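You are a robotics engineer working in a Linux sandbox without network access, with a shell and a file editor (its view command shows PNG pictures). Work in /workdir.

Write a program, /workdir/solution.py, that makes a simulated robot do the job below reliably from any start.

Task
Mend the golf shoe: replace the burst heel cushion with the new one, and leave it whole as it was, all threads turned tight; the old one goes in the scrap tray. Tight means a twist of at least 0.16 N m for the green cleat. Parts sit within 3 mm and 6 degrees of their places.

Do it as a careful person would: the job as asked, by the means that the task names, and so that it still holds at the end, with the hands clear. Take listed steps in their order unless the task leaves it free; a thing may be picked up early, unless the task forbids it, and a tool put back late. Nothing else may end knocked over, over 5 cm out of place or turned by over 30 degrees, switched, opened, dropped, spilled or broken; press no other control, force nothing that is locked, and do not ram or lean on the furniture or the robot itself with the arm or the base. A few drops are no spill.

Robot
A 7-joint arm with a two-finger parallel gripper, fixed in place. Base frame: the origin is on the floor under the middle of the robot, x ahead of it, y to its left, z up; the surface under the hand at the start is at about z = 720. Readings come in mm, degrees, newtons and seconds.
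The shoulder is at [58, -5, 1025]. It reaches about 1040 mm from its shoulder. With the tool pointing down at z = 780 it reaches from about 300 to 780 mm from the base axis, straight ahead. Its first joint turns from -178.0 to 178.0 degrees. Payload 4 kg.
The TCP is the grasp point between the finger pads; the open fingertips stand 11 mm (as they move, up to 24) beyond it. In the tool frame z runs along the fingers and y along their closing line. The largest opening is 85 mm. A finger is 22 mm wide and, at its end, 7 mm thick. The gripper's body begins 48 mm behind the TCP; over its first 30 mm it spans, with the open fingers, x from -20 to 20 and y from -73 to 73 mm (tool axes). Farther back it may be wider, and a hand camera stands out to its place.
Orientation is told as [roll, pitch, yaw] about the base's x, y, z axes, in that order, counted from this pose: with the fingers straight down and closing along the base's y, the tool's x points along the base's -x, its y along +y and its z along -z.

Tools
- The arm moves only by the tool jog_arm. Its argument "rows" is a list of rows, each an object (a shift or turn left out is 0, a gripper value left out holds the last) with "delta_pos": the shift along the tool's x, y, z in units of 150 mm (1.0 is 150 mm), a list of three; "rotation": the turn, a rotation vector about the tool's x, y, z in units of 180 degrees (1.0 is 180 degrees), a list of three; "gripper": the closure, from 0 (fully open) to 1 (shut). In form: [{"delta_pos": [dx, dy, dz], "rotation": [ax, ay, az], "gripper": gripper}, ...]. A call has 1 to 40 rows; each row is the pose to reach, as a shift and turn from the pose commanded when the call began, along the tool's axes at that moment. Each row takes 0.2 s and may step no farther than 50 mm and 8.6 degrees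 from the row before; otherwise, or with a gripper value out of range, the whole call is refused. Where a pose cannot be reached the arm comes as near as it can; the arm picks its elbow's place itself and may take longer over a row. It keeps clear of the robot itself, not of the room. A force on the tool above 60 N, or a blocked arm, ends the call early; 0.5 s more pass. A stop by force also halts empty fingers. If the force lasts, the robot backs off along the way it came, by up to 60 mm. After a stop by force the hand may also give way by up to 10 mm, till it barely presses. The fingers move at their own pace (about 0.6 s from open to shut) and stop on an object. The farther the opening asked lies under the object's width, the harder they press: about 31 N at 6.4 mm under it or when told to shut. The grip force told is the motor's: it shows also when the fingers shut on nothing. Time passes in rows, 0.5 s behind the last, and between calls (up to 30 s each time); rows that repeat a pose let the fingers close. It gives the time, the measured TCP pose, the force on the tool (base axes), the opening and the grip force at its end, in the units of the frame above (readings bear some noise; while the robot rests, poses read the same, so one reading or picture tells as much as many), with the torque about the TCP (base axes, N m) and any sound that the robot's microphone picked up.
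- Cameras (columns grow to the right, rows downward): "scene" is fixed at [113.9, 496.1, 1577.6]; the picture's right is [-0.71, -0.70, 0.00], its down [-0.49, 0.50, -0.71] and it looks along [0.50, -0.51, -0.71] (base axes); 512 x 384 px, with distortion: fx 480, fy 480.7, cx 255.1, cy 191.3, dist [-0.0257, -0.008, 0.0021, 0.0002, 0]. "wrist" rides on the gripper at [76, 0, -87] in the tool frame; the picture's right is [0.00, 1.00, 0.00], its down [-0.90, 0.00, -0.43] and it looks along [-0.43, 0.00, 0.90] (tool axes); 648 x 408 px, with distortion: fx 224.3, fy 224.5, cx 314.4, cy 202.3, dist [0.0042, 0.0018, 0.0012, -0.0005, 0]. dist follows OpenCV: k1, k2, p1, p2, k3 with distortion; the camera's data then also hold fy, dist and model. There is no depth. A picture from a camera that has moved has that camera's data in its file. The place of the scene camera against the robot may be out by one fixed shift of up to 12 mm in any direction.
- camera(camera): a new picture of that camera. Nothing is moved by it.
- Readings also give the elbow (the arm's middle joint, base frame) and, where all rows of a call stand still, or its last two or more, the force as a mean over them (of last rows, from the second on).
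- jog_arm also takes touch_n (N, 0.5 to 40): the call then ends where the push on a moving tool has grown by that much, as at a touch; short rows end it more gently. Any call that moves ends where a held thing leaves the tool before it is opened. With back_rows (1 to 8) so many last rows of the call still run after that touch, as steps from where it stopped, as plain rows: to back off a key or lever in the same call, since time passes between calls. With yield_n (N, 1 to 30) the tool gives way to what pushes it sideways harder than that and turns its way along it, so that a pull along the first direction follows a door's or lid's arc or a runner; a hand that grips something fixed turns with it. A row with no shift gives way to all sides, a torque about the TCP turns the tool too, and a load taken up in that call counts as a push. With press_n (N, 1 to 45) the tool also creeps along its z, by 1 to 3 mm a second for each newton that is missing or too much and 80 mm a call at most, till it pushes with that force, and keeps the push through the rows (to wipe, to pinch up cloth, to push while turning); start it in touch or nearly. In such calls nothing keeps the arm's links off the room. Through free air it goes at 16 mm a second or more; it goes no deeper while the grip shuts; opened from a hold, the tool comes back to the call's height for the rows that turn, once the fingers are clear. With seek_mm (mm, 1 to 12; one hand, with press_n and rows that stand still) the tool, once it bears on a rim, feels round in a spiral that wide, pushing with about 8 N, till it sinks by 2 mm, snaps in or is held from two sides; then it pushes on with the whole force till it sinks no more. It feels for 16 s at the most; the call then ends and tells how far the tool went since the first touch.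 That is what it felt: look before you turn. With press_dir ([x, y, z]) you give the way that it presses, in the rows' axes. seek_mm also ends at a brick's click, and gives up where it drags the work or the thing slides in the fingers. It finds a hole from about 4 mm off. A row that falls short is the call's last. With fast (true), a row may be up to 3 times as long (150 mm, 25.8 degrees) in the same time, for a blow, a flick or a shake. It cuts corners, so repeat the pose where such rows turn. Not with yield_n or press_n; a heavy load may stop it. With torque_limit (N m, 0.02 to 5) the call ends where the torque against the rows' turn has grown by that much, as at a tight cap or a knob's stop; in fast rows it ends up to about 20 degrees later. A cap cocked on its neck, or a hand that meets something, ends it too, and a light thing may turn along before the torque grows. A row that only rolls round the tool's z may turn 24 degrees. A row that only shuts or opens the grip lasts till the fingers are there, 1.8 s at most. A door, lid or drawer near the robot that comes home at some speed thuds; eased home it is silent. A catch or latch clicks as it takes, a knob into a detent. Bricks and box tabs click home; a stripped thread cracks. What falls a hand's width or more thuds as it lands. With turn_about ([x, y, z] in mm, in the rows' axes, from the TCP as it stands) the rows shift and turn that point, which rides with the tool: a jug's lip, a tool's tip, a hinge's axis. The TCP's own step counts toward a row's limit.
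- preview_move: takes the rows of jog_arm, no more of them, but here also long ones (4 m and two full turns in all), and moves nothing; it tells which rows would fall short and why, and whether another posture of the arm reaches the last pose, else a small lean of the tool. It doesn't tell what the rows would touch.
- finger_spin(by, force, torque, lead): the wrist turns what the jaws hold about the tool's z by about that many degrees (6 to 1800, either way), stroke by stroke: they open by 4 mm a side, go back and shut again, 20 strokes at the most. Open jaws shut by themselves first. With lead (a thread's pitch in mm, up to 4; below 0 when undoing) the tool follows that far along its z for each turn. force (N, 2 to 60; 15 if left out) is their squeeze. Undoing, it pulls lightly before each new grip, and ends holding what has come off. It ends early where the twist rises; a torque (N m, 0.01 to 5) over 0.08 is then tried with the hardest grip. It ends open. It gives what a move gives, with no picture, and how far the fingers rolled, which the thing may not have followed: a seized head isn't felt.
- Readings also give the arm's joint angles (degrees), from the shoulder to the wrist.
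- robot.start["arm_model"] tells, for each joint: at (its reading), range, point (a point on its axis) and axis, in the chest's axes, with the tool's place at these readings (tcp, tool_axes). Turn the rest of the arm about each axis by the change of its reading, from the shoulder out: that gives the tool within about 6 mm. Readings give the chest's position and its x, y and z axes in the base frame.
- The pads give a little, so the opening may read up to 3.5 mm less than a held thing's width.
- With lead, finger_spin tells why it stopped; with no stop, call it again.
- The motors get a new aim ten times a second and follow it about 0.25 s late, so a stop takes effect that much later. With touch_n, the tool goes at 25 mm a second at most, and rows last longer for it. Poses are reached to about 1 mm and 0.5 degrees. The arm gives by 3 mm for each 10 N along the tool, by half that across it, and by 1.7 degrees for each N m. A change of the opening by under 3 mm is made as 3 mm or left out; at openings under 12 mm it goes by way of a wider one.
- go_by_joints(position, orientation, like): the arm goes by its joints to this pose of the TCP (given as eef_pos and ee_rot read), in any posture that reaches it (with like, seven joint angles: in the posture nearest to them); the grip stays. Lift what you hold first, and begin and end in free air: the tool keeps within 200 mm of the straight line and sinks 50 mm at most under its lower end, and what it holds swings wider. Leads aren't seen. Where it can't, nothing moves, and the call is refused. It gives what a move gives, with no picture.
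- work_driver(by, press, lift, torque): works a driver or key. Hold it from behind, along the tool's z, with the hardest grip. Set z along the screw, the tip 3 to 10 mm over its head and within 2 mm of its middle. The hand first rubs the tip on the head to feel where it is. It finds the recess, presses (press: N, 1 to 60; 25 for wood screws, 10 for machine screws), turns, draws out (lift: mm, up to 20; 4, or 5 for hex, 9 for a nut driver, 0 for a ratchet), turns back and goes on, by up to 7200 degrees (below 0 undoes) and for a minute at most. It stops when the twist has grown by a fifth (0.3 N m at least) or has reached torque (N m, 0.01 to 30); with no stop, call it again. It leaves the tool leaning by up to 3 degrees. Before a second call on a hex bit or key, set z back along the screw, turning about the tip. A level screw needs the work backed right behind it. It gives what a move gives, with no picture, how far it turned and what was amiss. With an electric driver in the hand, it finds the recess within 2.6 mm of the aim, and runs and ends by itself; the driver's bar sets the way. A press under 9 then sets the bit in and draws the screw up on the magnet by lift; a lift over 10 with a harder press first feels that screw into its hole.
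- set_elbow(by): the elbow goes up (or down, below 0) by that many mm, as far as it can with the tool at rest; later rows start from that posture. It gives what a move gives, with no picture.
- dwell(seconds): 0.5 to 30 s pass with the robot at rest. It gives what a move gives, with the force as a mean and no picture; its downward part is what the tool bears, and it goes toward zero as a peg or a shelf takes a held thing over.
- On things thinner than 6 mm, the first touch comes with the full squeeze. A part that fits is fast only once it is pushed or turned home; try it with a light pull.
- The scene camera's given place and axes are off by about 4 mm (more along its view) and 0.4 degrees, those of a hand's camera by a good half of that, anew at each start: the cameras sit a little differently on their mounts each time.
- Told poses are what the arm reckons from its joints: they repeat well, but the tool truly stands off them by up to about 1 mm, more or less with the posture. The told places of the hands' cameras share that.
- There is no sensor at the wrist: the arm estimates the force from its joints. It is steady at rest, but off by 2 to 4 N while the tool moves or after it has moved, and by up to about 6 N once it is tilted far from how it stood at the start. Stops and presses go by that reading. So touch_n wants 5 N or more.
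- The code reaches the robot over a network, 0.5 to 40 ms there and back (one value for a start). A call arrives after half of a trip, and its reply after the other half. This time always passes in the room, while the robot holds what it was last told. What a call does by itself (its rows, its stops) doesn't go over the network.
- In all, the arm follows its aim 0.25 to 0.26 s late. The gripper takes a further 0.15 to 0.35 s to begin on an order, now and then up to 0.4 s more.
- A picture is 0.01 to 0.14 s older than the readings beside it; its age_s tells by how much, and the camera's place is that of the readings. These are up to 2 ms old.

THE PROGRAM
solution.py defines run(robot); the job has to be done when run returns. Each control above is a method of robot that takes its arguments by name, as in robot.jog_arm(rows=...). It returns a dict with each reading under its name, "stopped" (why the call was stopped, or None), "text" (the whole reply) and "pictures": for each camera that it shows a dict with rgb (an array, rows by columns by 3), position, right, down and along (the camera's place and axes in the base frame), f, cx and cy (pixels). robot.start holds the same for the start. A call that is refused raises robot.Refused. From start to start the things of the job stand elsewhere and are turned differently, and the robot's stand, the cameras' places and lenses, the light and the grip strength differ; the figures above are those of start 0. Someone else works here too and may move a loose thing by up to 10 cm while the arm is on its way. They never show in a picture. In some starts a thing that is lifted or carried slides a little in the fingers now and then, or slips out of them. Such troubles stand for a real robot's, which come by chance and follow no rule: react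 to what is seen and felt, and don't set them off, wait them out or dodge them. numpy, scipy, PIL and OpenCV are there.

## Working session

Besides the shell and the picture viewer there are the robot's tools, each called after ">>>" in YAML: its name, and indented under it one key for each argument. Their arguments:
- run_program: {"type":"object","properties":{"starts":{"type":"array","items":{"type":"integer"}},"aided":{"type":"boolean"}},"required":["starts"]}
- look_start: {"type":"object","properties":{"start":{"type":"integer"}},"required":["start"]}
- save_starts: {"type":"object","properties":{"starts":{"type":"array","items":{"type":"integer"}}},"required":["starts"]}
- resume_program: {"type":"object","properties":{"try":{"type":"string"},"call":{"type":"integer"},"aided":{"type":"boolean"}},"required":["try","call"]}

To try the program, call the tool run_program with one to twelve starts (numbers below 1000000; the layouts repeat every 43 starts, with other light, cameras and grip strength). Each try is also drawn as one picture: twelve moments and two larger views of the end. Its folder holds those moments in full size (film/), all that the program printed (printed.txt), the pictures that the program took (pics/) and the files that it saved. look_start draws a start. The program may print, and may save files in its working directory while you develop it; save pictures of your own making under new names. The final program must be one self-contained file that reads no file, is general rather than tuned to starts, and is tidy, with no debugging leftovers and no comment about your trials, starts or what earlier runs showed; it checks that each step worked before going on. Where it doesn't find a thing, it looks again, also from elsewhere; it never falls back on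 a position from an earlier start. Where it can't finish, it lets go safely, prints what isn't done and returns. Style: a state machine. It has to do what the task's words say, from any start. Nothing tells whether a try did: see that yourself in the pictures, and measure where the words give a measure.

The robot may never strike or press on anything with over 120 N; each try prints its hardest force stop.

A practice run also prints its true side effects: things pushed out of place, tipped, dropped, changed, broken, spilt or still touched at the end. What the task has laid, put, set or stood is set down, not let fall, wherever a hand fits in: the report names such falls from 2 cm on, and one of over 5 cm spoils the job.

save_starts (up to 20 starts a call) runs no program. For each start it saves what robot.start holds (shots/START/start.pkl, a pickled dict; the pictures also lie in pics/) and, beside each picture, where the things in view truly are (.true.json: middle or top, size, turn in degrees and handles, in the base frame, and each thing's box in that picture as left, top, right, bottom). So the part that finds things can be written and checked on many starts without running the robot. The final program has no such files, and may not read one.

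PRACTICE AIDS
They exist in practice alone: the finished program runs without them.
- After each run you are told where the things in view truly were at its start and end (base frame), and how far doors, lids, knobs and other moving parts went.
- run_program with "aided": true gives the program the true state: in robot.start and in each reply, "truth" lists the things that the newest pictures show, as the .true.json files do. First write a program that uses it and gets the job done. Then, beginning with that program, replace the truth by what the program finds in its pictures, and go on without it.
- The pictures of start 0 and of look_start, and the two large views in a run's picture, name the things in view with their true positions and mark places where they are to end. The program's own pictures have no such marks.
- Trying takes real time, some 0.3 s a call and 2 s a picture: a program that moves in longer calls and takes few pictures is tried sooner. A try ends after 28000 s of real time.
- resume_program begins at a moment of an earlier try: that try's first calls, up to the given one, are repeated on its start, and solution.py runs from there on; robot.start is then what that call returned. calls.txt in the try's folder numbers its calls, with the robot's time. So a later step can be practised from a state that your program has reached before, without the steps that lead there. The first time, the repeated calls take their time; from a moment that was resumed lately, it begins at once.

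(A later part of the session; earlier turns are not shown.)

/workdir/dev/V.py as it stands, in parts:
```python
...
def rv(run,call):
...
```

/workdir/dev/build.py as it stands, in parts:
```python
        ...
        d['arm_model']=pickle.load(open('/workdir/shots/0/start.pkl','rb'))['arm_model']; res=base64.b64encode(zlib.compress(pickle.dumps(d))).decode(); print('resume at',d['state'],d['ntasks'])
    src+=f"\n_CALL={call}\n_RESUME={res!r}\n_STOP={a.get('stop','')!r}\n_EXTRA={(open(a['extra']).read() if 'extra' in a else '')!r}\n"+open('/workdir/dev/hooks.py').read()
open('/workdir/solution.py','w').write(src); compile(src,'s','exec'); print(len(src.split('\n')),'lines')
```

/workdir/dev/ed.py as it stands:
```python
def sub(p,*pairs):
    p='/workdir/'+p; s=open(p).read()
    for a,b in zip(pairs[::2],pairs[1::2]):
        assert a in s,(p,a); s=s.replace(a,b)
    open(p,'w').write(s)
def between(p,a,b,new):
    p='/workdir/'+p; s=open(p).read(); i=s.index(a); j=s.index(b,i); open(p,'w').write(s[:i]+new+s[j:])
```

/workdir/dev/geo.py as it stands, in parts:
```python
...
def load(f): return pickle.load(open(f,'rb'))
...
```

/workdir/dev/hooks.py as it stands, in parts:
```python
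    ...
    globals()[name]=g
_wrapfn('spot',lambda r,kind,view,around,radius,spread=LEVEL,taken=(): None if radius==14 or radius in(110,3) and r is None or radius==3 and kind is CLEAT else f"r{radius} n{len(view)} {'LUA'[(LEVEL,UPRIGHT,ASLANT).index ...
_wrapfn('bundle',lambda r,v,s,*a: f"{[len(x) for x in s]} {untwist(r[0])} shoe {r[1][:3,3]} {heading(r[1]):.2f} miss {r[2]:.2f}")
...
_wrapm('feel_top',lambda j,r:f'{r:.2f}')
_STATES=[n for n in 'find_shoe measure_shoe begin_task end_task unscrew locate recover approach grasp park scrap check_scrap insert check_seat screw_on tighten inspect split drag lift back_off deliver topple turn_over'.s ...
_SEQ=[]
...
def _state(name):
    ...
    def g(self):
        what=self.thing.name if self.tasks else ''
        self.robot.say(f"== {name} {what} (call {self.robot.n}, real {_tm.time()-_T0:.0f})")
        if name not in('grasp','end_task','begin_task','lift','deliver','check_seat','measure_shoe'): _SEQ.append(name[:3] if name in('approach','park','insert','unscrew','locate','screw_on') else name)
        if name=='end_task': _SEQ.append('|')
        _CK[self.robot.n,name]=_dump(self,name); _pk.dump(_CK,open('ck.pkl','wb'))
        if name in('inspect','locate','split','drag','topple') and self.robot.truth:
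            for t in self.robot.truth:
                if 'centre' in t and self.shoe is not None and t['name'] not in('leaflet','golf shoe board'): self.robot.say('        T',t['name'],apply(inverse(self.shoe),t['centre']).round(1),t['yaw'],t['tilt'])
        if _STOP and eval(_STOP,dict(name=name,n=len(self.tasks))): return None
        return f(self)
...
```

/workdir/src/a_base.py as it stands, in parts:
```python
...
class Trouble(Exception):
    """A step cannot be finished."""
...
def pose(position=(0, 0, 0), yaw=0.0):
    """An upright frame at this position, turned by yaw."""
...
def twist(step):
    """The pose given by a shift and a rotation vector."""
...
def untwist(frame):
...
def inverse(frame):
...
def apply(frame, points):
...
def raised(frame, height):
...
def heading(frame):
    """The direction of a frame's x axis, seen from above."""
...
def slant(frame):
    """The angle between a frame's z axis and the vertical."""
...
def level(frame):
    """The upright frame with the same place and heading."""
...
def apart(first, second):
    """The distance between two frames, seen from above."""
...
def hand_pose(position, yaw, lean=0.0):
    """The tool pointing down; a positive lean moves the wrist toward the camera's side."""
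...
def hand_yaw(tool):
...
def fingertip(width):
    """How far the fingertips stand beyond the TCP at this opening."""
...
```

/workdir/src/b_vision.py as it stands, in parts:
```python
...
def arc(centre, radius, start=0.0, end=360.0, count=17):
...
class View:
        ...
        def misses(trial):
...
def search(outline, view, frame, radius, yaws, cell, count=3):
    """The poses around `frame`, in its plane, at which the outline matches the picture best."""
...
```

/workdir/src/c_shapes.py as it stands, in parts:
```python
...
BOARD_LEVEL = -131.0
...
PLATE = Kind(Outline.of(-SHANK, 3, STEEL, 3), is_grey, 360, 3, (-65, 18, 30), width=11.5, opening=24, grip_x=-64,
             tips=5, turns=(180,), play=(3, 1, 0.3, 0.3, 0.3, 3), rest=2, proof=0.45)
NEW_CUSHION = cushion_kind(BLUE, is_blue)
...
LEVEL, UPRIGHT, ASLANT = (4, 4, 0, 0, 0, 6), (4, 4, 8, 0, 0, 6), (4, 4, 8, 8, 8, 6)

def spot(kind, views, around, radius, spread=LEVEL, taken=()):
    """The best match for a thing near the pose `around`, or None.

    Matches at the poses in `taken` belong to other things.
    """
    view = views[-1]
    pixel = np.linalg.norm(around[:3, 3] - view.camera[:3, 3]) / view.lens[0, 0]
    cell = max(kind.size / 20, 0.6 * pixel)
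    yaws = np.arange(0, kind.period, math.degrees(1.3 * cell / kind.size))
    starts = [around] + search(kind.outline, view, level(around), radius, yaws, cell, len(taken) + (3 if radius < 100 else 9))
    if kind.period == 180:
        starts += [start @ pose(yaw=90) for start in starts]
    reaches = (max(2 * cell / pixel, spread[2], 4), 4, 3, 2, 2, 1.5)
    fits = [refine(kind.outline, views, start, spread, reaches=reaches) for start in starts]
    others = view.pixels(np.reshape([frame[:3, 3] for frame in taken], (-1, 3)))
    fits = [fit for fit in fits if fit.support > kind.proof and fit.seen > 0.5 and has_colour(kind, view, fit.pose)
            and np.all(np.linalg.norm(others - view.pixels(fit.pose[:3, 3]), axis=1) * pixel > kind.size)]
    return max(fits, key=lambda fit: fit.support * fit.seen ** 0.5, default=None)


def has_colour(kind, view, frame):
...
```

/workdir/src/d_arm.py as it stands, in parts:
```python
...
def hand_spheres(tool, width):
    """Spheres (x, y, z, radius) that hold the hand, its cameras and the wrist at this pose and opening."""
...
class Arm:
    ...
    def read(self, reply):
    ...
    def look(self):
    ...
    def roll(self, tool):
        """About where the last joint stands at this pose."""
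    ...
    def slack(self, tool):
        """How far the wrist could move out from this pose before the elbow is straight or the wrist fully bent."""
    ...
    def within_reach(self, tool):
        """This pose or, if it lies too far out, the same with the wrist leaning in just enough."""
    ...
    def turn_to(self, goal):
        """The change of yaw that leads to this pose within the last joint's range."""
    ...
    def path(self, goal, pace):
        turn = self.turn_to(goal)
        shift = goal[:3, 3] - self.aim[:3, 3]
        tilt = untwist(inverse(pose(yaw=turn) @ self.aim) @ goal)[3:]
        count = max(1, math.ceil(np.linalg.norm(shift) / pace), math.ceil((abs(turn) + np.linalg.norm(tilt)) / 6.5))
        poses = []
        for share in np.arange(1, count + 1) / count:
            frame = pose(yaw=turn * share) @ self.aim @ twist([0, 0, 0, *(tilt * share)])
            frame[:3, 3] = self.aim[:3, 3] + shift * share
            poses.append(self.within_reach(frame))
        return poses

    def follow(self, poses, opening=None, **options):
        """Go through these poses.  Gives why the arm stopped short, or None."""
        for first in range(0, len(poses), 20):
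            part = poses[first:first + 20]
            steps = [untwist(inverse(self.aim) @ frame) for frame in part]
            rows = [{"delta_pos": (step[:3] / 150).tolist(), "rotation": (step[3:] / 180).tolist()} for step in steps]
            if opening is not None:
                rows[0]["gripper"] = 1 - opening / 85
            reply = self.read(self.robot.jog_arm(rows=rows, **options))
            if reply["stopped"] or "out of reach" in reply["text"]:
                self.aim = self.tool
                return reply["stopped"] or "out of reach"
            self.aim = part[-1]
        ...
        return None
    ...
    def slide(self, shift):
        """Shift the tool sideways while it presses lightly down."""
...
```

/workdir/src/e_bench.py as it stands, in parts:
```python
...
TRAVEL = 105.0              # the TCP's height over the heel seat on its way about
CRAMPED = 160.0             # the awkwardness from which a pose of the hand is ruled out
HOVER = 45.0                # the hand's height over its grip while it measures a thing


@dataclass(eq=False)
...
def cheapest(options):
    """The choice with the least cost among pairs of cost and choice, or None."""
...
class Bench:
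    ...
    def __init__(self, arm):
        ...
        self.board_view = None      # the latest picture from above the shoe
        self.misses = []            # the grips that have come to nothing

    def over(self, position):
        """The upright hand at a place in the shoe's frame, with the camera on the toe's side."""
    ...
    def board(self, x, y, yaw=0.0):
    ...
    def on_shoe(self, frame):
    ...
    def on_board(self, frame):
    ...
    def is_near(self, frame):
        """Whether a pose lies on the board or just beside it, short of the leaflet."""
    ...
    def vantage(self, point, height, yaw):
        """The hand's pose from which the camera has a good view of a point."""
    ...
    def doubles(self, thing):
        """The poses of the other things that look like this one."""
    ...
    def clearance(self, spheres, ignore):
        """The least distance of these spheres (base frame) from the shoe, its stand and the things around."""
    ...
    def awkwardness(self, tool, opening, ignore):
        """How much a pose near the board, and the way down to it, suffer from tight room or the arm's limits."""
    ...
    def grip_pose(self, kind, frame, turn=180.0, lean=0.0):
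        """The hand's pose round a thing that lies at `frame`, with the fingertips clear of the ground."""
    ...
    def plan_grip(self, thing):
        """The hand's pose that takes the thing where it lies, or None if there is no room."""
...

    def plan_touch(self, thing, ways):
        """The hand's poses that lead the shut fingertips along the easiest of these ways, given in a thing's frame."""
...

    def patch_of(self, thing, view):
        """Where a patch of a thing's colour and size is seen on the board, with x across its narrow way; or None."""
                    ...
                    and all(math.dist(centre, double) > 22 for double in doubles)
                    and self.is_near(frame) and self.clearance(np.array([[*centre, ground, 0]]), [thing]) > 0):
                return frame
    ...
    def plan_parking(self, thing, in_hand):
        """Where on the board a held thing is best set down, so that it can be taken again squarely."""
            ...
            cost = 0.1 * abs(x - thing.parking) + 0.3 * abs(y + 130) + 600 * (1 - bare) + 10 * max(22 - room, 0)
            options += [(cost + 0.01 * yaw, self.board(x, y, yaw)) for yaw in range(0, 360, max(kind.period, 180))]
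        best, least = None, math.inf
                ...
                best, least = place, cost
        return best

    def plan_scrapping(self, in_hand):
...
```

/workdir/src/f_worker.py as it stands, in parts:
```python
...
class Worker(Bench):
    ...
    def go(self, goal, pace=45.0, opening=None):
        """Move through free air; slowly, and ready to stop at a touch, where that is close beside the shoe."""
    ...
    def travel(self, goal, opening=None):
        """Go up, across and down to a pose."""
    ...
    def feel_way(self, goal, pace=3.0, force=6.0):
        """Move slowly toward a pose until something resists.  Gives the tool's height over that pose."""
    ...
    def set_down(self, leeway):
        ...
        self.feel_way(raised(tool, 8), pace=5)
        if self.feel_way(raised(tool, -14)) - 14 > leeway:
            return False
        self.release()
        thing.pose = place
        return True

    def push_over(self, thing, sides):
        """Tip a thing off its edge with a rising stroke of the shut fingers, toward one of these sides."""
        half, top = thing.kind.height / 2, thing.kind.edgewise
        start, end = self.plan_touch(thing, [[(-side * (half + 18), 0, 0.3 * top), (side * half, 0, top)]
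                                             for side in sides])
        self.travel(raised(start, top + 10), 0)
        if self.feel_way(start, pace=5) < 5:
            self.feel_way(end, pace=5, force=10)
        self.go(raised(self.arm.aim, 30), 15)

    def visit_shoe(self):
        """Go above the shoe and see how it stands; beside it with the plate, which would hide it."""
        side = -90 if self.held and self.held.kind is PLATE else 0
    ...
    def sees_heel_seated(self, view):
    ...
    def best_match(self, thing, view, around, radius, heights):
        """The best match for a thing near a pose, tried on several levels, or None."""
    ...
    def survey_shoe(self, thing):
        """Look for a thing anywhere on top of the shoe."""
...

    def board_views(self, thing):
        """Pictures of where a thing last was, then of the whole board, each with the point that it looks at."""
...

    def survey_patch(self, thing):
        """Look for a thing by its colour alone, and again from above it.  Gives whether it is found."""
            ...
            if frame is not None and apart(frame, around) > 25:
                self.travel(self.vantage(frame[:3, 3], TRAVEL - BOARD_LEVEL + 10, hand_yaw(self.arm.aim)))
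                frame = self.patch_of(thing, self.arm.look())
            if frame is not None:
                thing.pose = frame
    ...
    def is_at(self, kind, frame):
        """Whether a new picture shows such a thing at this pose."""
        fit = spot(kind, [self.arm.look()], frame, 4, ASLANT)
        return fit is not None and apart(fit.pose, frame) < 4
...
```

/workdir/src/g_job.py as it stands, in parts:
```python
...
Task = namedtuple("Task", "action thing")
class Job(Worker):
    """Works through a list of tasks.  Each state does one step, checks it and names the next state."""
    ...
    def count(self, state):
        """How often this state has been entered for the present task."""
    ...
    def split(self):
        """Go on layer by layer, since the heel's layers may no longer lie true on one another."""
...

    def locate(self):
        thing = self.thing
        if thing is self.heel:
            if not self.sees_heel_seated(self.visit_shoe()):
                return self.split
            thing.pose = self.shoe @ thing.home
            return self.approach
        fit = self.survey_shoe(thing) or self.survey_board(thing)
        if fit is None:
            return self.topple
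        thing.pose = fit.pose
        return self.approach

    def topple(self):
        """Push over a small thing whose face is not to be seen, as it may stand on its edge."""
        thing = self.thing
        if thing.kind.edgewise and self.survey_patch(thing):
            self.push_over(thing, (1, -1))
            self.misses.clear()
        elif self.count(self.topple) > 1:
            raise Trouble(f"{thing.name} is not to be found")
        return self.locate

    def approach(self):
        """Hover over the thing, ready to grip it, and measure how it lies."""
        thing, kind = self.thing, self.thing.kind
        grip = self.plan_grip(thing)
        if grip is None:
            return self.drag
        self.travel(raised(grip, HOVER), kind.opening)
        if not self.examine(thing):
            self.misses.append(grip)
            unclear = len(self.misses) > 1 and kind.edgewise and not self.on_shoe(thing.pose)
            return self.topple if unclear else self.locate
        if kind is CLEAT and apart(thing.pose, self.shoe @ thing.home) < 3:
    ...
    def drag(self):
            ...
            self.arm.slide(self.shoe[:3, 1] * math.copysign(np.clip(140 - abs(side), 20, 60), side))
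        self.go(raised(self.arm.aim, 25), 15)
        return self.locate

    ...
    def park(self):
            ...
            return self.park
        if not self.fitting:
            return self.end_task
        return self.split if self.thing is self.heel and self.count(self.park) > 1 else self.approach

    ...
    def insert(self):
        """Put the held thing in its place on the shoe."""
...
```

```bash
cd /workdir; for r in 3 20 7; do echo "--- $r"; awk '/^== topple/{n++; p=1} /^== locate/{p=0} p&&n<=4' runs/020_start$r/log.txt | grep -v -E "T (new|orange|grey|black|golf|scrap|burst|green cleat \[ *1[15])|picture" | sed -e 's/  */ /g; s/q37.*row/row/' | cut -c1-150 | tail -24; done
```

```text
--- 3
112 270s jog 14 [606.7 -16.8 974.7] [ 0. 0. 89.9] F [ 0.7 -1.1 0.5] w 85.2 0.0 q37 4 -86 
114 272s jog 10 [595.2 26.9 964.7] [ -0.2 39.9 108.6] F [-2.2 -1.9 0.1] w 0.0 23.8 q37 16 -109 
115 274s jog 7 [595.4 26.9 793.5] [ 0. 40.1 108.6] F [-1.2 -1.2 1.5] w 0.0 24.0 q37 17 -123 
116 277s jog 7 {'touch_n': 6.0} [595. 28. 760.6] [ -0.1 39.9 108.6] F [-1.6 -2.1 1.4] w 0.0 23.9 q37 18 -126 
117 279s jog 7 {'touch_n': 10} [604.3 -1.1 777.4] [ -0.1 39.9 108.6] F [-1.4 -0.1 0.8] w 0.0 24.2 q37 18 -123 
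118 280s jog 2 [604.2 -1.1 807.3] [ -0.1 39.9 108.6] F [-1.7 -0.5 -1.2] w 0.0 23.8 q37 18 -120 
== topple the rear heel cleat (call 154, real 747)
 T green cleat [ -72.7 -25.4 -118.2] 12.0 90
 T green cleat [31.2 -0. 31.9] -90.0 0
155 339s jog 14 [607.4 -16.6 974.4] [-0.1 0. 89.8] F [-0.7 -0.6 -0.2] w 85.2 0.0 q37 -4 -90 
157 341s jog 7 [608.1 28. 966.2] [-0.1 39.7 90.8] F [-2.6 -2.1 1.6] w 0.0 24.5 q37 8 -117 
158 343s jog 7 [606.8 28.9 793.4] [ 0.2 40.1 90.8] F [-0.6 -2.2 1.7] w 0.0 24.5 q37 9 -129 
159 345s jog 7 {'touch_n': 6.0} [606.9 29. 760.6] [ 0.1 39.9 90.7] F [-0.3 -2.9 2.8] w 0.0 24.5 q37 9 -130 
160 347s jog 7 {'touch_n': 10} [607.6 -2.1 776.9] [ 0.1 39.9 90.7] F [-0.7 -1.7 0.9] w 0.0 24.5 q37 9 -129 
161 348s jog 2 [607.3 -1.8 807. ] [ 0.2 39.9 90.8] F [-0.7 -0.5 0.3] w 0.0 24.1 q37 9 -127 
== topple the rear heel cleat (call 197, real 863)
 T green cleat [ -72.7 -25.5 -118.2] 9.0 90
 T green cleat [31.2 -0.1 31.9] -90.0 0
198 404s jog 14 [607.2 -19.3 974.8] [-0.2 0.2 90.1] F [ 0.6 -1.3 -0.8] w 85.2 0.2 q37 -14 -94 
200 406s jog 8 [600.9 29.1 964.6] [ 0.1 40.2 99.9] F [-0.7 -2.4 0. ] w 0.0 24.6 q37 0 -118 
201 408s jog 7 [600.9 28.4 793. ] [ 0.1 40.2 99.9] F [-2. -0.9 1. ] w 0.0 24.3 q37 1 -133 
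202 410s jog 7 {'touch_n': 6.0} [601. 27.9 760. ] [ 0.1 40.1 100. ] F [-1.4 -1.3 1.4] w 0.0 23.7 q37 2 -135 
203 412s jog 7 {'touch_n': 10} [606.1 -1.5 777.3] [ 0. 40.1 99.9] F [-1.8 -1.4 0.3] w 0.0 24.5 q37 2 -132 
204 413s jog 2 [605.6 -1.1 807.4] [ 0. 40. 99.9] F [-1. -0.8 -0.1] w 0.0 24.6 q37 2 -130 
--- 20
291 592s jog 7 [ 518.6 -120.5 793.3] [ 0.1 39.6 179.9] F [ 1.9 -1.4 0.1] w 0.0 30.9 q37 -28 32 
292 594s jog 7 {'touch_n': 6.0} [ 518.7 -120.5 761.2] [ -0.4 39.9 179.1] F [ 2.3 0.1 -1.5] w 0.0 30.7 q37 -26 32 
293 596s jog 7 {'touch_n': 10} [ 548.7 -120.9 777.5] [ -0.3 40. 179. ] F [ 1.6 -2.5 2.1] w 0.0 31.1 q37 -27 31 
294 597s jog 2 [ 548.6 -120.5 806.2] [ 0. 40.1 179.3] F [ 1.5 -1.1 0.2] w 0.0 31.2 q37 -28 30 
== topple the front heel cleat (call 330, real 1584)
 T green cleat [ -51.3 -131.3 -124.5] 90.0 0
 T green cleat [ 36.7 -75.3 -118.4] 89.0 90
331 657s jog 14 [ 559.4 -128. 975.9] [-0.2 0.1 90. ] F [ 0.7 -0.3 0.3] w 84.8 0.0 q37 13 -70 
333 662s jog 20 [ 520.3 -122. 965.4] [ -0.1 38.1 176.1] F [ 1.9 -2.1 0.6] w 0.0 30.3 q37 -41 19 
334 663s jog 1 [ 518.5 -121.4 964.5] [ 0. 40.1 -179.7] F [ 1.4 -1.8 0.5] w 0.0 30.3 q37 -52 24 
335 665s jog 7 [ 518.7 -120.8 793.8] [ 0.1 40.1 -179.6] F [ 1.7 -1.2 0.7] w 0.0 30.1 q37 -28 31 
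336 667s jog 7 {'touch_n': 6.0} [ 518.5 -120.5 760.7] [ 0.1 40.1 -179.7] F [ 1.9 -2.9 0.9] w 0.0 30.0 q37 -27 34 
337 669s jog 7 {'touch_n': 10} [ 549.2 -120.8 777.4] [ 0.1 40.1 -179.7] F [ 1.7 -1.7 -0.1] w 0.0 30.5 q37 -27 32 
338 670s jog 2 [ 548.5 -120.7 806.8] [ 0.1 40.1 -179.7] F [ 1.9 -1.5 -0.5] w 0.0 29.7 q37 -28 31 
== topple the front heel cleat (call 375, real 1690)
 T green cleat [ -51. -131.1 -124.5] 90.0 0
 T green cleat [ 37. -75.1 -118.4] 89.0 90
376 728s jog 14 [ 557.9 -128.5 976. ] [ 0.1 -0.2 90. ] F [ 1.7 -0.5 -0.1] w 84.8 0.0 q37 11 -70 
378 733s jog 20 [ 520.5 -121.3 965.5] [ 0.3 38. 176.1] F [ 1.3 -1.9 -0.9] w 0.0 33.5 q37 -40 17 
379 734s jog 1 [ 518.6 -121.4 965.8] [ 0.2 40. -179.8] F [ 2. -3. -0.1] w 0.0 33.6 q37 -52 23 
380 736s jog 7 [ 520.1 -120. 794. ] [ 0. 40. -179.8] F [ 1.8 -2.1 0.4] w 0.0 33.6 q37 -27 30 
381 738s jog 7 {'touch_n': 6.0} [ 518.9 -120.7 761. ] [ 0. 40. -179.8] F [ 0.3 -1.1 0.8] w 0.0 33.6 q37 -26 32 
382 740s jog 7 {'touch_n': 10} [ 549.3 -120. 777.2] [ 0. 40. -179.8] F [ 2.6 -1.4 0.5] w 0.0 33.5 q37 -26 31 
383 742s jog 2 [ 549.2 -120.3 806.1] [ 0. 40. -179.8] F [ 3. -2.8 -0.7] w 0.0 33.1 q37 -28 30 
--- 7
 T green cleat [ 39.1 -80. -118.1] -66.0 90
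258 602s jog 5 [502.2 257.8 965.1] [ 0.1 0.1 -109.6] F [-3.1 3.4 1.3] w 36.0 0.2 q37 -2 39 
259 607s jog 20 [502.7 253.1 972.4] [ 0. -0.3 122.3] F [-2.4 3. 3.8] w 36.0 0.1 q37 29 -74 
260 608s jog 5 [503.1 251.6 975.1] [ 0.2 -0.2 90.1] F [-1.6 2.9 2.3] w 36.0 0.1 q37 37 -103 
262 609s jog 3 [554.9 168.6 975. ] [ 0.3 -0.3 90.1] F [-1.4 2.2 -0.4] w 36.0 0.0 q37 36 -92 
264 614s jog 20 [524.4 160.1 967.2] [ 0.4 33.3 -173.7] F [-2.8 2.5 0.3] w 0.0 27.4 q37 24 -31 
265 616s jog 4 [518.1 158.5 964.7] [ 0.4 39.9 -154. ] F [-0.6 1.6 2.4] w 0.0 27.9 q37 -28 9 
266 618s jog 7 [518.7 158.8 793.7] [ 0.2 39.9 -154.1] F [-2.5 2.1 2.2] w 0.0 27.7 q37 -13 14 
267 620s jog 7 {'touch_n': 6.0} [518.6 159.5 759.8] [ 0.2 39.9 -154.1] F [-1.2 2.3 1. ] w 0.0 27.6 q37 -12 14 
268 622s jog 7 {'touch_n': 10} [545.1 172. 777.5] [ 0.2 39.9 -154.1] F [-2.4 1.6 1.2] w 0.0 27.8 q37 -12 14 
269 622s jog 2 [544.9 171.9 807.6] [ 0.2 39.9 -154.1] F [-1.6 3.5 1.3] w 0.0 27.6 q37 -13 13 
== topple the front heel cleat (call 307, real 1459)
 T green cleat [ -45.1 -129.8 -124.1] 64.0 0
 T green cleat [ 38.9 -79.7 -118.1] -66.0 90
308 679s jog 5 [504.5 258. 965. ] [ 0.2 0. -64.1] F [-3.3 2.4 0.3] w 35.6 0.0 q37 -11 81 
309 684s jog 20 [505.5 254.1 971. ] [ -0.1 -0.2 167.3] F [-3.3 2. 0.9] w 35.6 0.0 q37 20 -34 
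310 687s jog 12 [504.6 251.6 975.1] [ 0.3 -0.2 89.9] F [-1. 1.9 1.1] w 35.6 0.1 q37 39 -102 
312 688s jog 3 [554.6 168.7 975.1] [ 0.3 -0.1 90.1] F [-1.5 2.5 2.2] w 35.6 0.1 q37 38 -91 
314 693s jog 20 [524.7 159.5 966.9] [ 0.2 33.3 -173.6] F [-1.1 2.9 2.5] w 0.0 28.9 q37 25 -29 
315 694s jog 4 [518.8 158.2 965.5] [ 0.4 40. -154.1] F [-1.4 2.4 2.9] w 0.0 28.5 q37 -28 11 
316 696s jog 7 [517.6 157.7 793.2] [ 0.2 40. -154.1] F [-1.2 1.4 2.9] w 0.0 28.7 q37 -15 16 
317 698s jog 7 {'touch_n': 6.0} [518.5 158.3 760.1] [ 0.2 40. -154.2] F [-1.6 2.3 2.3] w 0.0 29.3 q37 -14 16 
318 700s jog 7 {'touch_n': 10} [545.3 171.4 777.4] [ 0.2 40. -154.2] F [-0.3 2.3 2.3] w 0.0 29.1 q37 -14 16 
319 701s jog 2 [545.4 171.4 806.9] [ 0.2 40. -154.2] F [-4.2 1.8 1.9] w 0.0 29.1 q37 -15 15 
```

```bash
cd /workdir; awk '/^== drag/{n++; p=1} /^== locate/{p=0} /spot r260.*sup/{last=$0} p&&n<=4{if($0~/^== drag/)print last; print}' runs/020_start7/log.txt | grep -v -E "T (new|orange|grey|black|golf|scrap|burst|green cleat \[ *(1[15]|3[01]\.. +-?0))|picture" | sed -e 's/  */ /g; s/q37.*row/row/' | cut -c1-170 | head -40;  awk '/^== drag/{n++; p=1} /^== locate/{p=0} /spot r260.*sup/{last=$0} p&&n<=4{if($0~/^== drag/)print last; print}' runs/020_start20/log.txt | grep -v -E "T (new|orange|grey|black|golf|scrap|burst|green cleat \[ *(1[15]|3[01]\.. +-?0))|picture" | sed -e 's/  */ /g; s/q37.*row/row/' | cut -c1-170 | head -40
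```

```text
 spot r260 n1 A [ -21.03 -70.18 -136.61 14.31 -46.08 118.64] sup 0.66 seen 0.94
== drag the rear heel cleat (call 89, real 581)
 T green cleat [ -25.8 -73.1 -117.2] 165.0 49
90 248s jog 15 [550.4 250.6 965.4] [ 0. 49.9 131.6] F [-1.3 2.8 0.2] w 0.0 26.8 q37 29 -110 
91 251s jog 8 [549.5 250.3 782.8] [ 0.1 50. 132. ] F [-3.2 2.5 2.5] w 0.0 26.5 q37 29 -124 
92 252s jog 12 {'touch_n': 6.0} [549.2 250.8 774.7] [ 0.2 50. 132.1] F [-3.5 4.6 1.7] w 0.0 26.7 row 5: TOUCH
93 253s jog 2 [549.8 250.2 800. ] [ 0.1 49.9 132. ] F [-3.8 4.2 1.6] w 0.0 26.8 q37 29 -123 
 spot r260 n1 A [ -21.41 -70.56 -135.54 12.63 -46.85 116.55] sup 0.75 seen 1.00
== drag the rear heel cleat (call 104, real 627)
 T green cleat [ -26. -73.1 -117.2] 163.0 49
105 276s jog 14 [551. 251.1 965.9] [ 0. 49.7 129.9] F [-4.3 2.6 1.6] w 0.0 26.9 q37 33 -108 
106 278s jog 8 [551.2 250.6 783.7] [ 0.2 49.8 129.8] F [-2.7 3.8 2.6] w 0.0 27.2 q37 31 -122 
107 279s jog 12 {'touch_n': 6.0} [550. 252. 775.1] [ -0.2 49.8 129.6] F [-6. 4.7 2. ] w 0.0 27.7 row 6: TOUCH
108 281s jog 2 [549.9 251.5 799.8] [ -0.4 49.9 129.5] F [-2.8 3. 1.5] w 0.0 26.9 q37 32 -121 
 spot r260 n1 A [ -21.32 -71.45 -137.25 15.52 -44.41 117.42] sup 0.77 seen 0.93
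== drag the rear heel cleat (call 119, real 672)
 T green cleat [ -26.2 -73.1 -117.1] 160.0 47
120 301s jog 14 [550. 250. 965.9] [ 0. 49.8 130.1] F [-1.7 3.2 0. ] w 0.0 28.8 q37 35 -107 
121 304s jog 8 [549.8 251.6 781.4] [ 0. 50. 130.1] F [-3.1 4. 2.8] w 0.0 28.9 q37 33 -120 
122 306s jog 12 {'touch_n': 6.0} [549.3 252.5 774.4] [ -0.3 50.1 129.9] F [-5.7 3.7 2.2] w 0.0 28.9 row 6: TOUCH
123 306s jog 2 [549.7 250.8 799.6] [ -0.3 50. 129.8] F [-3.2 1.8 2.8] w 0.0 29.3 q37 34 -119 
 spot r260 n1 A [ 41.51 -76.31 -131.64 3.9 -1.37 108.93] sup 0.56 seen 1.00
== drag the front heel cleat (call 412, real 1778)
 T green cleat [ -51.3 -131.3 -124.5] 90.0 0
 T green cleat [ 36.7 -75.4 -118.4] 89.0 90
413 789s jog 11 [ 538.6 -131.9 964.5] [ -0.2 50. -161.3] F [ 0.4 -2. 0.3] w 0.0 34.7 q37 -68 70 
414 792s jog 8 [ 539.2 -132.4 788.5] [ -0.3 49.9 -161.4] F [ 1.9 -1.5 -0.8] w 0.0 34.6 q37 -55 81 
415 794s jog 12 {'touch_n': 6.0} [ 538.9 -131.8 771.7] [ -0.3 49.9 -161.4] F [ 2.7 -1.2 0.7] w 0.0 34.4 row 8: TOUCH
416 798s jog 16 {'press_n': 7, 'press_dir': [-0.7649214009184316, 0.0033726080283933008, 0.6441148002740431]} [ 481.9 -132.4 754.1] [ 0.3 50.6 -160.9] F [ 7.8 -1.2 6.8] w
417 799s jog 2 [ 478.9 -131.9 775.7] [ -0.1 49.9 -161.2] F [ 1.7 -2.2 0. ] w 0.0 34.5 q37 -53 82 
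```

```bash
cd /workdir; cp -r src bak/src_020; python3 - <<'E'
exec(open('/workdir/dev/ed.py').read())
C='src/c_shapes.py'; B='src/e_bench.py'; W='src/f_worker.py'; J='src/g_job.py'; V='src/b_vision.py'; A='src/d_arm.py'
sub(C,", rest=2, proof=0.45)",", rest=2)")
sub(C,"def spot(kind, views, around, radius, spread=LEVEL, taken=()):","def spot(kind, views, around, radius, spread=LEVEL, taken=(), leniency=0.0):")
sub(C,'''    starts = [around] + search(kind.outline, view, level(around), radius, yaws, cell, len(taken) + (3 if radius < 100 else 9))
''','''    count = len(taken) + (3 if radius < 100 else 9)
    starts = [around] + search(kind.outline, view, level(around), radius, yaws, cell, count)
''')
sub(C,'''    fits = [fit for fit in fits if fit.support > kind.proof and fit.seen > 0.5 and has_colour(kind, view, fit.pose)
''','''    fits = [fit for fit in fits if fit.support > kind.proof - leniency and fit.seen > 0.5
            and slant(fit.pose) < 35 and has_colour(kind, view, fit.pose)
''')
sub(W,"fit = spot(kind, [self.arm.look()], frame, 4, ASLANT)","fit = spot(kind, [self.arm.look()], frame, 4, ASLANT, leniency=0.1)")
sub('dev/hooks.py',"spread=LEVEL,taken=():","spread=LEVEL,taken=(),leniency=0:")
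between(A,"        poses = []\n        for share in","    def follow",'''        poses = [self.aim]
        for share in np.arange(1, count + 1) / count:
            frame = pose(yaw=turn * share) @ self.aim @ twist([0, 0, 0, *(tilt * share)])
            frame[:3, 3] = self.aim[:3, 3] + shift * share
            step = untwist(inverse(poses[-1]) @ self.within_reach(frame))
            parts = 1 + int(np.linalg.norm(step[3:]) / 8)
            poses += [poses[-1] @ twist(step * (part + 1) / parts) for part in range(parts)]
        return poses[1:]

''')
sub(B,'''        self.misses = []            # the grips that have come to nothing
''','''        self.misses = []            # the grips that have come to nothing
        self.bumps = []             # the places on the board where something unseen lies in the way
''')
between(B,"    def plan_touch(","    def patch_of",'''    def plan_touch(self, thing, ways, steepest):
        """The hand's poses that lead the shut fingertips along the easiest of some ways, or None.

        The ways are given in the thing's frame, for the lowest edge of the fingertips.
        """
        options = []
        for way, turn, lean in itertools.product(ways, range(0, 360, 45), range(-steepest, steepest + 1, 10)):
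            tip = hand_pose([0, 0, 0], turn, lean) @ pose((-11 * np.sign(lean), 0, -fingertip(0)))
            tools = [level(thing.pose) @ pose(point) @ tip for point in way]
            cost = max(self.awkwardness(tool, 0, [thing, *self.layers]) for tool in tools)
            if cost < CRAMPED:
                options.append((cost + abs(lean) + 0.2 * (turn % 90), tools))
        return cheapest(options)

    def plan_push(self, thing, sides):
        """The start and end of a rising stroke that tips a thing off its edge toward one of these sides, or None."""
        half, top = thing.kind.height / 2, thing.kind.edgewise
        landings = {side: np.array([[*apply(thing.pose, [side * (half + top / 2), 0, 0]), top / 2]]) for side in sides}
        return self.plan_touch(thing, [[(-side * (half + 18), 0, 0.3 * top), (side * half, 0, top)]
                                       for side in sides if self.clearance(landings[side], [thing]) > 0], 0)

    def plan_drag(self, thing):
        """The start and end of a stroke that draws a thing by its top to where there is room, or None."""
        kind, options = thing.kind, []
        top = np.array([0, 0, max(kind.height, kind.edgewise)])
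        for direction in arc((0, 0), 1, count=13)[1:]:
            direction = np.r_[direction, 0]
            grip = self.grip_pose(kind, level(thing.pose) @ pose(55 * direction))
            way = [top - 0.3 * kind.size * direction, top + 50 * direction]
            options.append((self.awkwardness(grip, kind.opening, self.things), way))
        options.sort(key=lambda option: option[0])
        return self.plan_touch(thing, [way for _, way in options[:2]], 50)

''')
between(B,"            options += [(cost + 0.01 * yaw","        return best\n",'''            cost += 150 * any(apart(self.board(x, y), bump) < kind.size + 45 for bump in self.bumps)
            options += [(cost, self.board(x, y, yaw)) for yaw in range(0, 360, kind.period)]
        best, least = None, math.inf
        for cost, place in sorted(options, key=lambda option: option[0]):
            if cost < least:
                tools = place @ inverse(in_hand), self.grip_pose(kind, place)
                cost += max(self.awkwardness(tool, kind.opening, [thing]) for tool in tools)
                cost += 0.05 * abs(self.arm.turn_to(tools[0]))
            if cost < least:
                best, least = place, cost
''')
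sub(W,'''- 14 > leeway:
            return False
''','''- 14 > leeway:
            self.bumps.append(place)
            return False
''')
between(W,"    def push_over(","    def visit_shoe",'''    def push_over(self, thing, sides):
        """Tip a thing off its edge with the shut fingers.  Gives whether there was room to try."""
        stroke = self.plan_push(thing, sides)
        if stroke is None:
            return False
        self.travel(raised(stroke[0], thing.kind.edgewise + 10), 0)
        if self.feel_way(stroke[0], pace=5) < 5:
            self.feel_way(stroke[1], pace=5, force=10)
        self.go(raised(self.arm.aim, 30), 15)
        return True

''')
between(W,"    def board_views(","    def survey_patch",'''    def look_down(self, frame, yaw):
        """A picture of the board round a place, taken from over the shoe's height."""
        self.travel(self.vantage([*frame[:2, 3], self.board(0, 0)[2, 3]], TRAVEL - BOARD_LEVEL + 10, yaw))
        return self.arm.look()

    def board_views(self, thing):
        """Pictures of where a thing last was, then of the whole board, each with the place that it looks at."""
        places = [self.board(x, y) for x, y in LOOKOUTS]
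        if thing.pose is not None:
            places.insert(0, pose([*thing.pose[:2, 3], places[0][2, 3]]))
        for turn, place in itertools.product((180, 270), places):
            yield self.look_down(place, heading(self.shoe) + turn), place

    def survey_board(self, thing):
        """Look for a thing that lies face up anywhere on the board; a second picture gives its height."""
        for view, around in self.board_views(thing):
            fit = self.best_match(thing, view, around, 260, (0, 15) if thing in self.layers else (0,))
            if fit and self.is_near(fit.pose) and thing is not self.tray:
                along = self.shoe[:3, 0] * math.copysign(70, apply(inverse(self.shoe), fit.pose[:3, 3])[0] - 60)
                views = [view, self.look_down(pose(along) @ fit.pose, hand_yaw(self.arm.aim))]
                fit = spot(thing.kind, views, fit.pose, 25, ASLANT, self.doubles(thing))
            if fit and self.is_near(fit.pose):
                return fit
        return None

''')
sub(W,'''                self.travel(self.vantage(frame[:3, 3], TRAVEL - BOARD_LEVEL + 10, hand_yaw(self.arm.aim)))
                frame = self.patch_of(thing, self.arm.look())
''','''                frame = self.patch_of(thing, self.look_down(frame, hand_yaw(self.arm.aim)))
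''')
sub(B,'''while it measures a thing
''','''while it measures a thing
LOOKOUTS = [(260, -20), (60, -90), (-200, -30), (60, 0), (400, -40), (60, -230), (60, 110)]
''')
sub(B,'''                    and self.is_near(frame) and self.clearance(np.array([[*centre, ground, 0]]), [thing]) > 0):''',
'''                    and self.is_near(frame) and self.clearance(np.array([[*centre, ground + 15, 0]]), [thing]) > 0):''')
between(J,"    def locate(self):","    def approach",'''    def locate(self):
        thing = self.thing
        if thing is self.heel:
            return self.locate_heel
        fit = self.survey_shoe(thing) or self.survey_board(thing)
        if fit is None:
            return self.topple
        thing.pose = fit.pose
        return self.approach

    def locate_heel(self):
        """Find the heel's layers in their place, or still stacked on the board."""
        if self.sees_heel_seated(self.visit_shoe()):
            self.heel.pose = self.shoe @ self.heel.home
            return self.approach
        if self.count(self.locate_heel) > 4 or self.survey_shoe(self.heel):
            return self.split
        fit = self.survey_board(self.heel)
        if fit is None or slant(fit.pose) > 8 or abs(fit.pose[2, 3] - self.board(0, 0)[2, 3]) > 7:
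            return self.split
        self.heel.pose = fit.pose
        return self.approach

    def topple(self):
        """Push over a small thing whose face is not to be seen, as it may stand on its edge."""
        thing = self.thing
        if thing.kind.edgewise and self.survey_patch(thing):
            self.misses.clear()
            return self.locate if self.push_over(thing, (1, -1)) else self.drag
        if self.count(self.topple) > 1:
            raise Trouble(f"{thing.name} is not to be found")
        return self.locate

''')
between(J,"        thing = self.thing\n        touch, = self.plan_touch","        self.go(raised(self.arm.aim, 25), 15)\n        return self.locate",'''        stroke = self.plan_drag(self.thing)
        if stroke is None:
            raise Trouble(f"there is no room to reach {self.thing.name}")
        start, end = stroke
        self.travel(raised(start, 30), 0)
        if self.feel_way(raised(start, -25)) < 25 + 22:
            self.arm.slide(end[:3, 3] - start[:3, 3])
''')
sub(J,'''        if not self.fitting:
            return self.end_task
''','''        if not self.fitting:
            return self.approach if self.thing in self.layers else self.end_task
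''')
sub(J,'''        self.misses.clear()
        self.held, self.in_hand''','''        self.misses.clear()
        if thing in self.layers and not self.on_board(thing.pose) and not self.on_shoe(thing.pose):
            self.bumps.append(thing.pose)
        self.held, self.in_hand''')
sub('dev/hooks.py',"topple turn_over'","topple turn_over locate_heel'","not in('grasp',","not in('locate_heel','grasp',")
sub('dev/hooks.py',"        if _STOP and","        if _tm.time()-_T0>3300: _SEQ.append('TIMEOUT'); return None\n        if _STOP and")
E
sed -n '/def locate(self)/,/def lift/p' src/g_job.py
```

```text
    def locate(self):
        thing = self.thing
        if thing is self.heel:
            return self.locate_heel
        fit = self.survey_shoe(thing) or self.survey_board(thing)
        if fit is None:
            return self.topple
        thing.pose = fit.pose
        return self.approach

    def locate_heel(self):
        """Find the heel's layers in their place, or still stacked on the board."""
        if self.sees_heel_seated(self.visit_shoe()):
            self.heel.pose = self.shoe @ self.heel.home
            return self.approach
        if self.count(self.locate_heel) > 4 or self.survey_shoe(self.heel):
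            return self.split
        fit = self.survey_board(self.heel)
        if fit is None or slant(fit.pose) > 8 or abs(fit.pose[2, 3] - self.board(0, 0)[2, 3]) > 7:
            return self.split
        self.heel.pose = fit.pose
        return self.approach

    def topple(self):
        """Push over a small thing whose face is not to be seen, as it may stand on its edge."""
        thing = self.thing
        if thing.kind.edgewise and self.survey_patch(thing):
            self.misses.clear()
            return self.locate if self.push_over(thing, (1, -1)) else self.drag
        if self.count(self.topple) > 1:
            raise Trouble(f"{thing.name} is not to be found")
        return self.locate

    def approach(self):
        """Hover over the thing, ready to grip it, and measure how it lies."""
        thing, kind = self.thing, self.thing.kind
        grip = self.plan_grip(thing)
        if grip is None:
            return self.drag
        self.travel(raised(grip, HOVER), kind.opening)
        if not self.examine(thing):
            self.misses.append(grip)
            unclear = len(self.misses) > 1 and kind.edgewise and not self.on_shoe(thing.pose)
            return self.topple if unclear else self.locate
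        if kind is CLEAT and apart(thing.pose, self.shoe @ thing.home) < 3:
            return self.unscrew
        if self.tasks[0].action == "set aside" and self.on_board(thing.pose):
            return self.end_task
        better = self.plan_grip(thing)
        return self.grasp if better is not None and alike(grip, better) else self.approach

    def drag(self):
        """Put a fingertip on a thing that lies too near the shoe to be gripped, and draw it out."""
        stroke = self.plan_drag(self.thing)
        if stroke is None:
            raise Trouble(f"there is no room to reach {self.thing.name}")
        start, end = stroke
        self.travel(raised(start, 30), 0)
        if self.feel_way(raised(start, -25)) < 25 + 22:
            self.arm.slide(end[:3, 3] - start[:3, 3])
        self.go(raised(self.arm.aim, 25), 15)
        return self.locate

    def grasp(self):
        arm, thing, kind = self.arm, self.thing, self.thing.kind
        grip = self.plan_grip(thing)
        self.misses.append(grip)
        self.go(raised(grip, kind.height + 9), 20)
        if self.feel_way(grip, pace=5) > 3.5 or not self.is_at(kind, thing.pose):
            return self.locate
        arm.grip(kind.width - 11)
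        if not self.holds(kind):
            arm.grip(kind.opening)
            return self.locate
        self.misses.clear()
        if thing in self.layers and not self.on_board(thing.pose) and not self.on_shoe(thing.pose):
            self.bumps.append(thing.pose)
        self.held, self.in_hand = thing, clamped(kind, inverse(arm.tool) @ thing.pose)
        crosswise = kind.period == 180 and arm.width > kind.width + 1.1
        if crosswise and self.in_hand[0, 0] > 0.5:
            self.in_hand = squared(kind, self.in_hand @ pose(yaw=90))
        self.sure_grip = self.on_board(thing.pose) and is_square(self.in_hand)
        return self.lift

    def lift(self):
```

```bash
cd /workdir; sed -i 's/< 25 + 22:/< 45:/' src/g_job.py; cat > dev/offline.py <<'E'
exec(open('/workdir/dev/V.py').read())
class FakeRobot:
    def __init__(s,n): s.start=pickle.load(open(f'/workdir/shots/{n}/start.pkl','rb'))
def job_at(run,call=None):
    ck=pickle.load(open(f'/workdir/runs/{run}/ck.pkl','rb'))
    d=list(ck.values())[-1] if call is None else [v for k,v in ck.items() if k[0]<=call][-1]
    j=Job(FakeRobot(int(run.split('start')[1].split('_')[0])%43)); j.shoe=d['shoe']; j.arm.aim=j.arm.tool=d['aim']; j.arm.mount=d['mount']
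    for t,p in zip(j.things,d['poses']): t.pose=p
    j.tasks=[Task(a,j.things[i]) for a,i in d['tasks']]; j.in_hand=d['in_hand']
    return j
def show(j,t): 
    if t is None: return None
    r=inverse(j.shoe)@t; return f"{r[:3,3].round()} z{r[:3,2].round(2)}"
E
python3 - <<'E'
exec(open('/workdir/dev/offline.py').read())
import time
for run,p,yaw in (('020_start20',(37,-75,0),89+90+90),('020_start3',(-73,-25,0),0),('020_start7',(39,-80,0),-66),('020_start10',(21,-60,16.5),0),('020_start14',(159,79,0),-77),('020_start12',(-2,-130,0),0),('020_start7',(-26,-73,0),0)):
    j=job_at(run); th=j.thing; th.pose=raised(j.board(p[0],p[1],yaw),p[2]); t=time.time()
    print(run,th.name,'grip',show(j,j.plan_grip(th)))
    s=j.plan_push(th,(1,-1)); print('   push',s and [show(j,x) for x in s])
    s=j.plan_drag(th); print('   drag',s and [show(j,x) for x in s],round(time.time()-t,1))
j=job_at('020_start10',67); j.board_view=rv('020_start10',61); j.arm.joints=[0]*6+[163]; t=time.time()
pl=j.plan_parking(j.thing,j.in_hand); print(untwist(inverse(j.shoe)@pl),j.arm.turn_to(pl@inverse(j.in_hand)),time.time()-t)
E
```

```text
020_start20 the front heel cleat grip [  37.  -89. -105.] z[ 0.01  0.77 -0.64]
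   push None
   drag ['[ 37. -79. -81.] z[ 0.01  0.64 -0.77]', '[  36. -133.  -81.] z[ 0.01  0.64 -0.77]'] 0.3
020_start3 the rear heel cleat grip [ -85.  -25. -104.] z[ 0.64 -0.   -0.77]
   push None
   drag ['[-85. -21. -83.] z[ 0.77 -0.   -0.64]', '[-85. -75. -83.] z[ 0.77 -0.   -0.64]'] 0.3
020_start7 the front heel cleat grip [  34.  -93. -105.] z[ 0.27  0.72 -0.64]
   push None
   drag ['[ 41. -84. -81.] z[-0.26  0.59 -0.77]', '[  62. -133.  -81.] z[-0.26  0.59 -0.77]'] 0.3
020_start10 the front heel cleat grip [ 21. -72. -87.] z[ 0.    0.64 -0.77]
   push None
   drag ['[ 23. -69. -67.] z[ 0.    0.77 -0.64]', '[  -4. -115.  -67.] z[ 0.    0.77 -0.64]'] 0.3
020_start14 the new cushion grip None
   push None
   drag None 0.4
020_start12 the front heel cleat grip [  -2. -130. -104.] z[ 0. -0. -1.]
   push ['[  22. -130.  -99.] z[ 0. -0. -1.]', '[  -8. -130.  -83.] z[ 0. -0. -1.]']
   drag ['[   1. -128.  -83.] z[ 0. -0. -1.]', '[ -45. -155.  -83.] z[ 0. -0. -1.]'] 0.3
020_start7 the front heel cleat grip [ -36.  -83. -105.] z[ 0.54  0.54 -0.64]
   push None
   drag ['[-23. -79. -81.] z[ 0.    0.64 -0.77]', '[ -69. -106.  -81.] z[ 0.    0.64 -0.77]'] 0.3
[   8. -130. -131.   -0.    0.  180.] -79.35266442398232 0.13746047019958496
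```

```bash
cd /workdir; python3 - <<'E'
exec(open('/workdir/dev/offline.py').read())
j=job_at('020_start14'); th=j.thing; th.pose=j.board(159,79,-77); kind=th.kind
for d in arc((0,0),1,count=13)[1:]:
    d=np.r_[d,0]; g=j.grip_pose(kind,level(th.pose)@pose(55*d)); print(show(j,g),round(j.awkwardness(g,46,j.things)),round(j.arm.slack(g)),round(j.arm.roll(g)))
out=[]
for turn,lean in itertools.product(range(0,360,45),range(-50,51,10)):
    t=level(th.pose)@pose((0,0,34))@hand_pose([0,0,0],turn,lean)@pose((-11*np.sign(lean),0,-fingertip(0)))
    out.append((round(j.awkwardness(t,0,j.things)),turn,lean,round(j.arm.slack(t)),round(j.arm.roll(t)),show(j,t)))
for o in sorted(out)[:6]: print(o)
out=[]
for turn,lean in itertools.product(kind.turns,range(-50,51,10)):
    t=j.grip_pose(kind,th.pose,turn,lean)
    out.append((round(j.awkwardness(t,46,[th])),turn,lean,round(j.arm.slack(t)),round(j.arm.roll(t)),round(j.clearance(hand_spheres(t,46),[th])),show(j,t)))
for o in sorted(out)[:6]: print(o)
E
```

```text
[ 197.   39. -100.] z[ 0. -0. -1.] 666 116 -159
[ 212.   63. -100.] z[ 0. -0. -1.] 325 90 -158
[ 213.   91. -100.] z[ 0. -0. -1.] 207 62 -159
[ 199.  117. -100.] z[ 0. -0. -1.] 213 39 -160
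[ 175.  132. -100.] z[ 0. -0. -1.] 326 27 -162
[ 147.  133. -100.] z[ 0. -0. -1.] 502 27 -164
[ 121.  119. -100.] z[ 0. -0. -1.] 688 41 -167
[ 106.   95. -100.] z[ 0. -0. -1.] 934 65 -168
[ 105.   67. -100.] z[ 0. -0. -1.] 1042 94 -168
[ 119.   41. -100.] z[ 0. -0. -1.] 845 119 -167
[ 143.   26. -100.] z[ 0. -0. -1.] 1019 133 -164
[ 171.   25. -100.] z[ 0. -0. -1.] 862 132 -162
(91, 90, -30, 19, 107, '[162.  80. -70.] z[-0.49 -0.11 -0.87]')
(108, 270, 30, 19, -73, '[162.  80. -70.] z[-0.49 -0.11 -0.87]')
(197, 90, -20, 42, 107, '[157.  79. -70.] z[-0.33 -0.08 -0.94]')
(211, 270, 20, 42, -73, '[157.  79. -70.] z[-0.33 -0.08 -0.94]')
(324, 270, 40, -12, -73, '[166.  81. -71.] z[-0.63 -0.14 -0.77]')
(335, 225, -20, 24, -118, '[161.  78. -70.] z[ 0.29 -0.18 -0.94]')
(185, 90, -20, 41, 107, -3, '[ 165.   80. -101.] z[-0.33 -0.08 -0.94]')
(201, 270, 20, 41, -73, -3, '[ 165.   80. -101.] z[-0.33 -0.08 -0.94]')
(202, 90, -30, 17, 108, -2, '[ 168.   81. -103.] z[-0.49 -0.11 -0.87]')
(211, 270, 30, 17, -72, -2, '[ 168.   81. -103.] z[-0.49 -0.11 -0.87]')
(293, 90, -10, 62, 107, -12, '[ 162.   80. -101.] z[-0.17 -0.04 -0.98]')
(299, 270, 10, 62, -73, -12, '[ 162.   80. -101.] z[-0.17 -0.04 -0.98]')
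```

```bash
cd /workdir; python3 - <<'E'
exec(open('/workdir/dev/ed.py').read())
between('src/e_bench.py',"        kind, options = thing.kind, []\n        top =","    def patch_of",'''        kind = thing.kind
        top = np.array([0, 0, max(kind.height, kind.edgewise)])

        def cramp(direction):
            grip = self.grip_pose(kind, level(thing.pose) @ pose(55 * direction))
            return self.awkwardness(grip, kind.opening, self.things)

        directions = sorted((pose(yaw=yaw)[:3, 0] for yaw in range(0, 360, 30)), key=cramp)
        strokes = (self.plan_touch(thing, [[top - 0.3 * kind.size * direction, top + length * direction]], 50)
                   for length in (50, 25, 10) for direction in directions[:2])
        return next(filter(None, strokes), None)

''')
E
python3 - <<'E'
exec(open('/workdir/dev/offline.py').read())
for run,p,yaw in (('020_start20',(37,-75,0),89+90+90),('020_start3',(-73,-25,0),0),('020_start14',(159,79,0),-77)):
    j=job_at(run); th=j.thing; th.pose=raised(j.board(p[0],p[1],yaw),p[2])
    s=j.plan_drag(th); print('   drag',s and [show(j,x) for x in s])
E
python3 dev/build.py
```

```text
   drag ['[ 37. -79. -81.] z[ 0.01  0.64 -0.77]', '[  36. -133.  -81.] z[ 0.01  0.64 -0.77]']
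   drag ['[-83. -22. -83.] z[ 0.77 -0.   -0.64]', '[-110.  -68.  -83.] z[ 0.77 -0.   -0.64]']
   drag ['[156.  78. -70.] z[-0.49 -0.11 -0.87]', '[186.  85. -70.] z[-0.49 -0.11 -0.87]']
1615 lines
```

```bash
cd /workdir; python3 - <<'E'
import glob,collections
d=collections.defaultdict(list)
for f in sorted(glob.glob('runs/*/printed.txt')):
    r=f.split('/')[1]; n=int(r[:3]); s=int(r.split('start')[1].split('_')[0])
    if n>=14: d[s%43].append(f"{n}{'+' if 'mended' in open(f).read() else '-'}")
print({k:' '.join(v) for k,v in sorted(d.items())}); print([k for k in range(40) if k not in d])
E
```

```text
{0: '14- 16+', 1: '14- 15- 18- 19- 20-', 2: '16- 17+', 3: '15- 16+ 20-', 4: '17+', 5: '14- 15- 16+ 18- 19- 20+', 7: '15- 17+ 20-', 8: '18- 19+', 9: '16- 17+', 10: '16+ 20-', 12: '18- 19- 20-', 13: '18- 19-', 14: '16- 17+ 20-', 16: '18- 19- 20+', 17: '16- 17+', 20: '18- 19- 20-', 22: '18- 19+', 24: '16+ 17+', 26: '16- 17- 18- 19- 20-', 28: '17+ 18- 19- 20-', 31: '16- 17- 18- 19- 20-', 33: '17+ 18- 19+', 36: '16+ 17+'}
[6, 11, 15, 18, 19, 21, 23, 25, 27, 29, 30, 32, 34, 35, 37, 38, 39]
```

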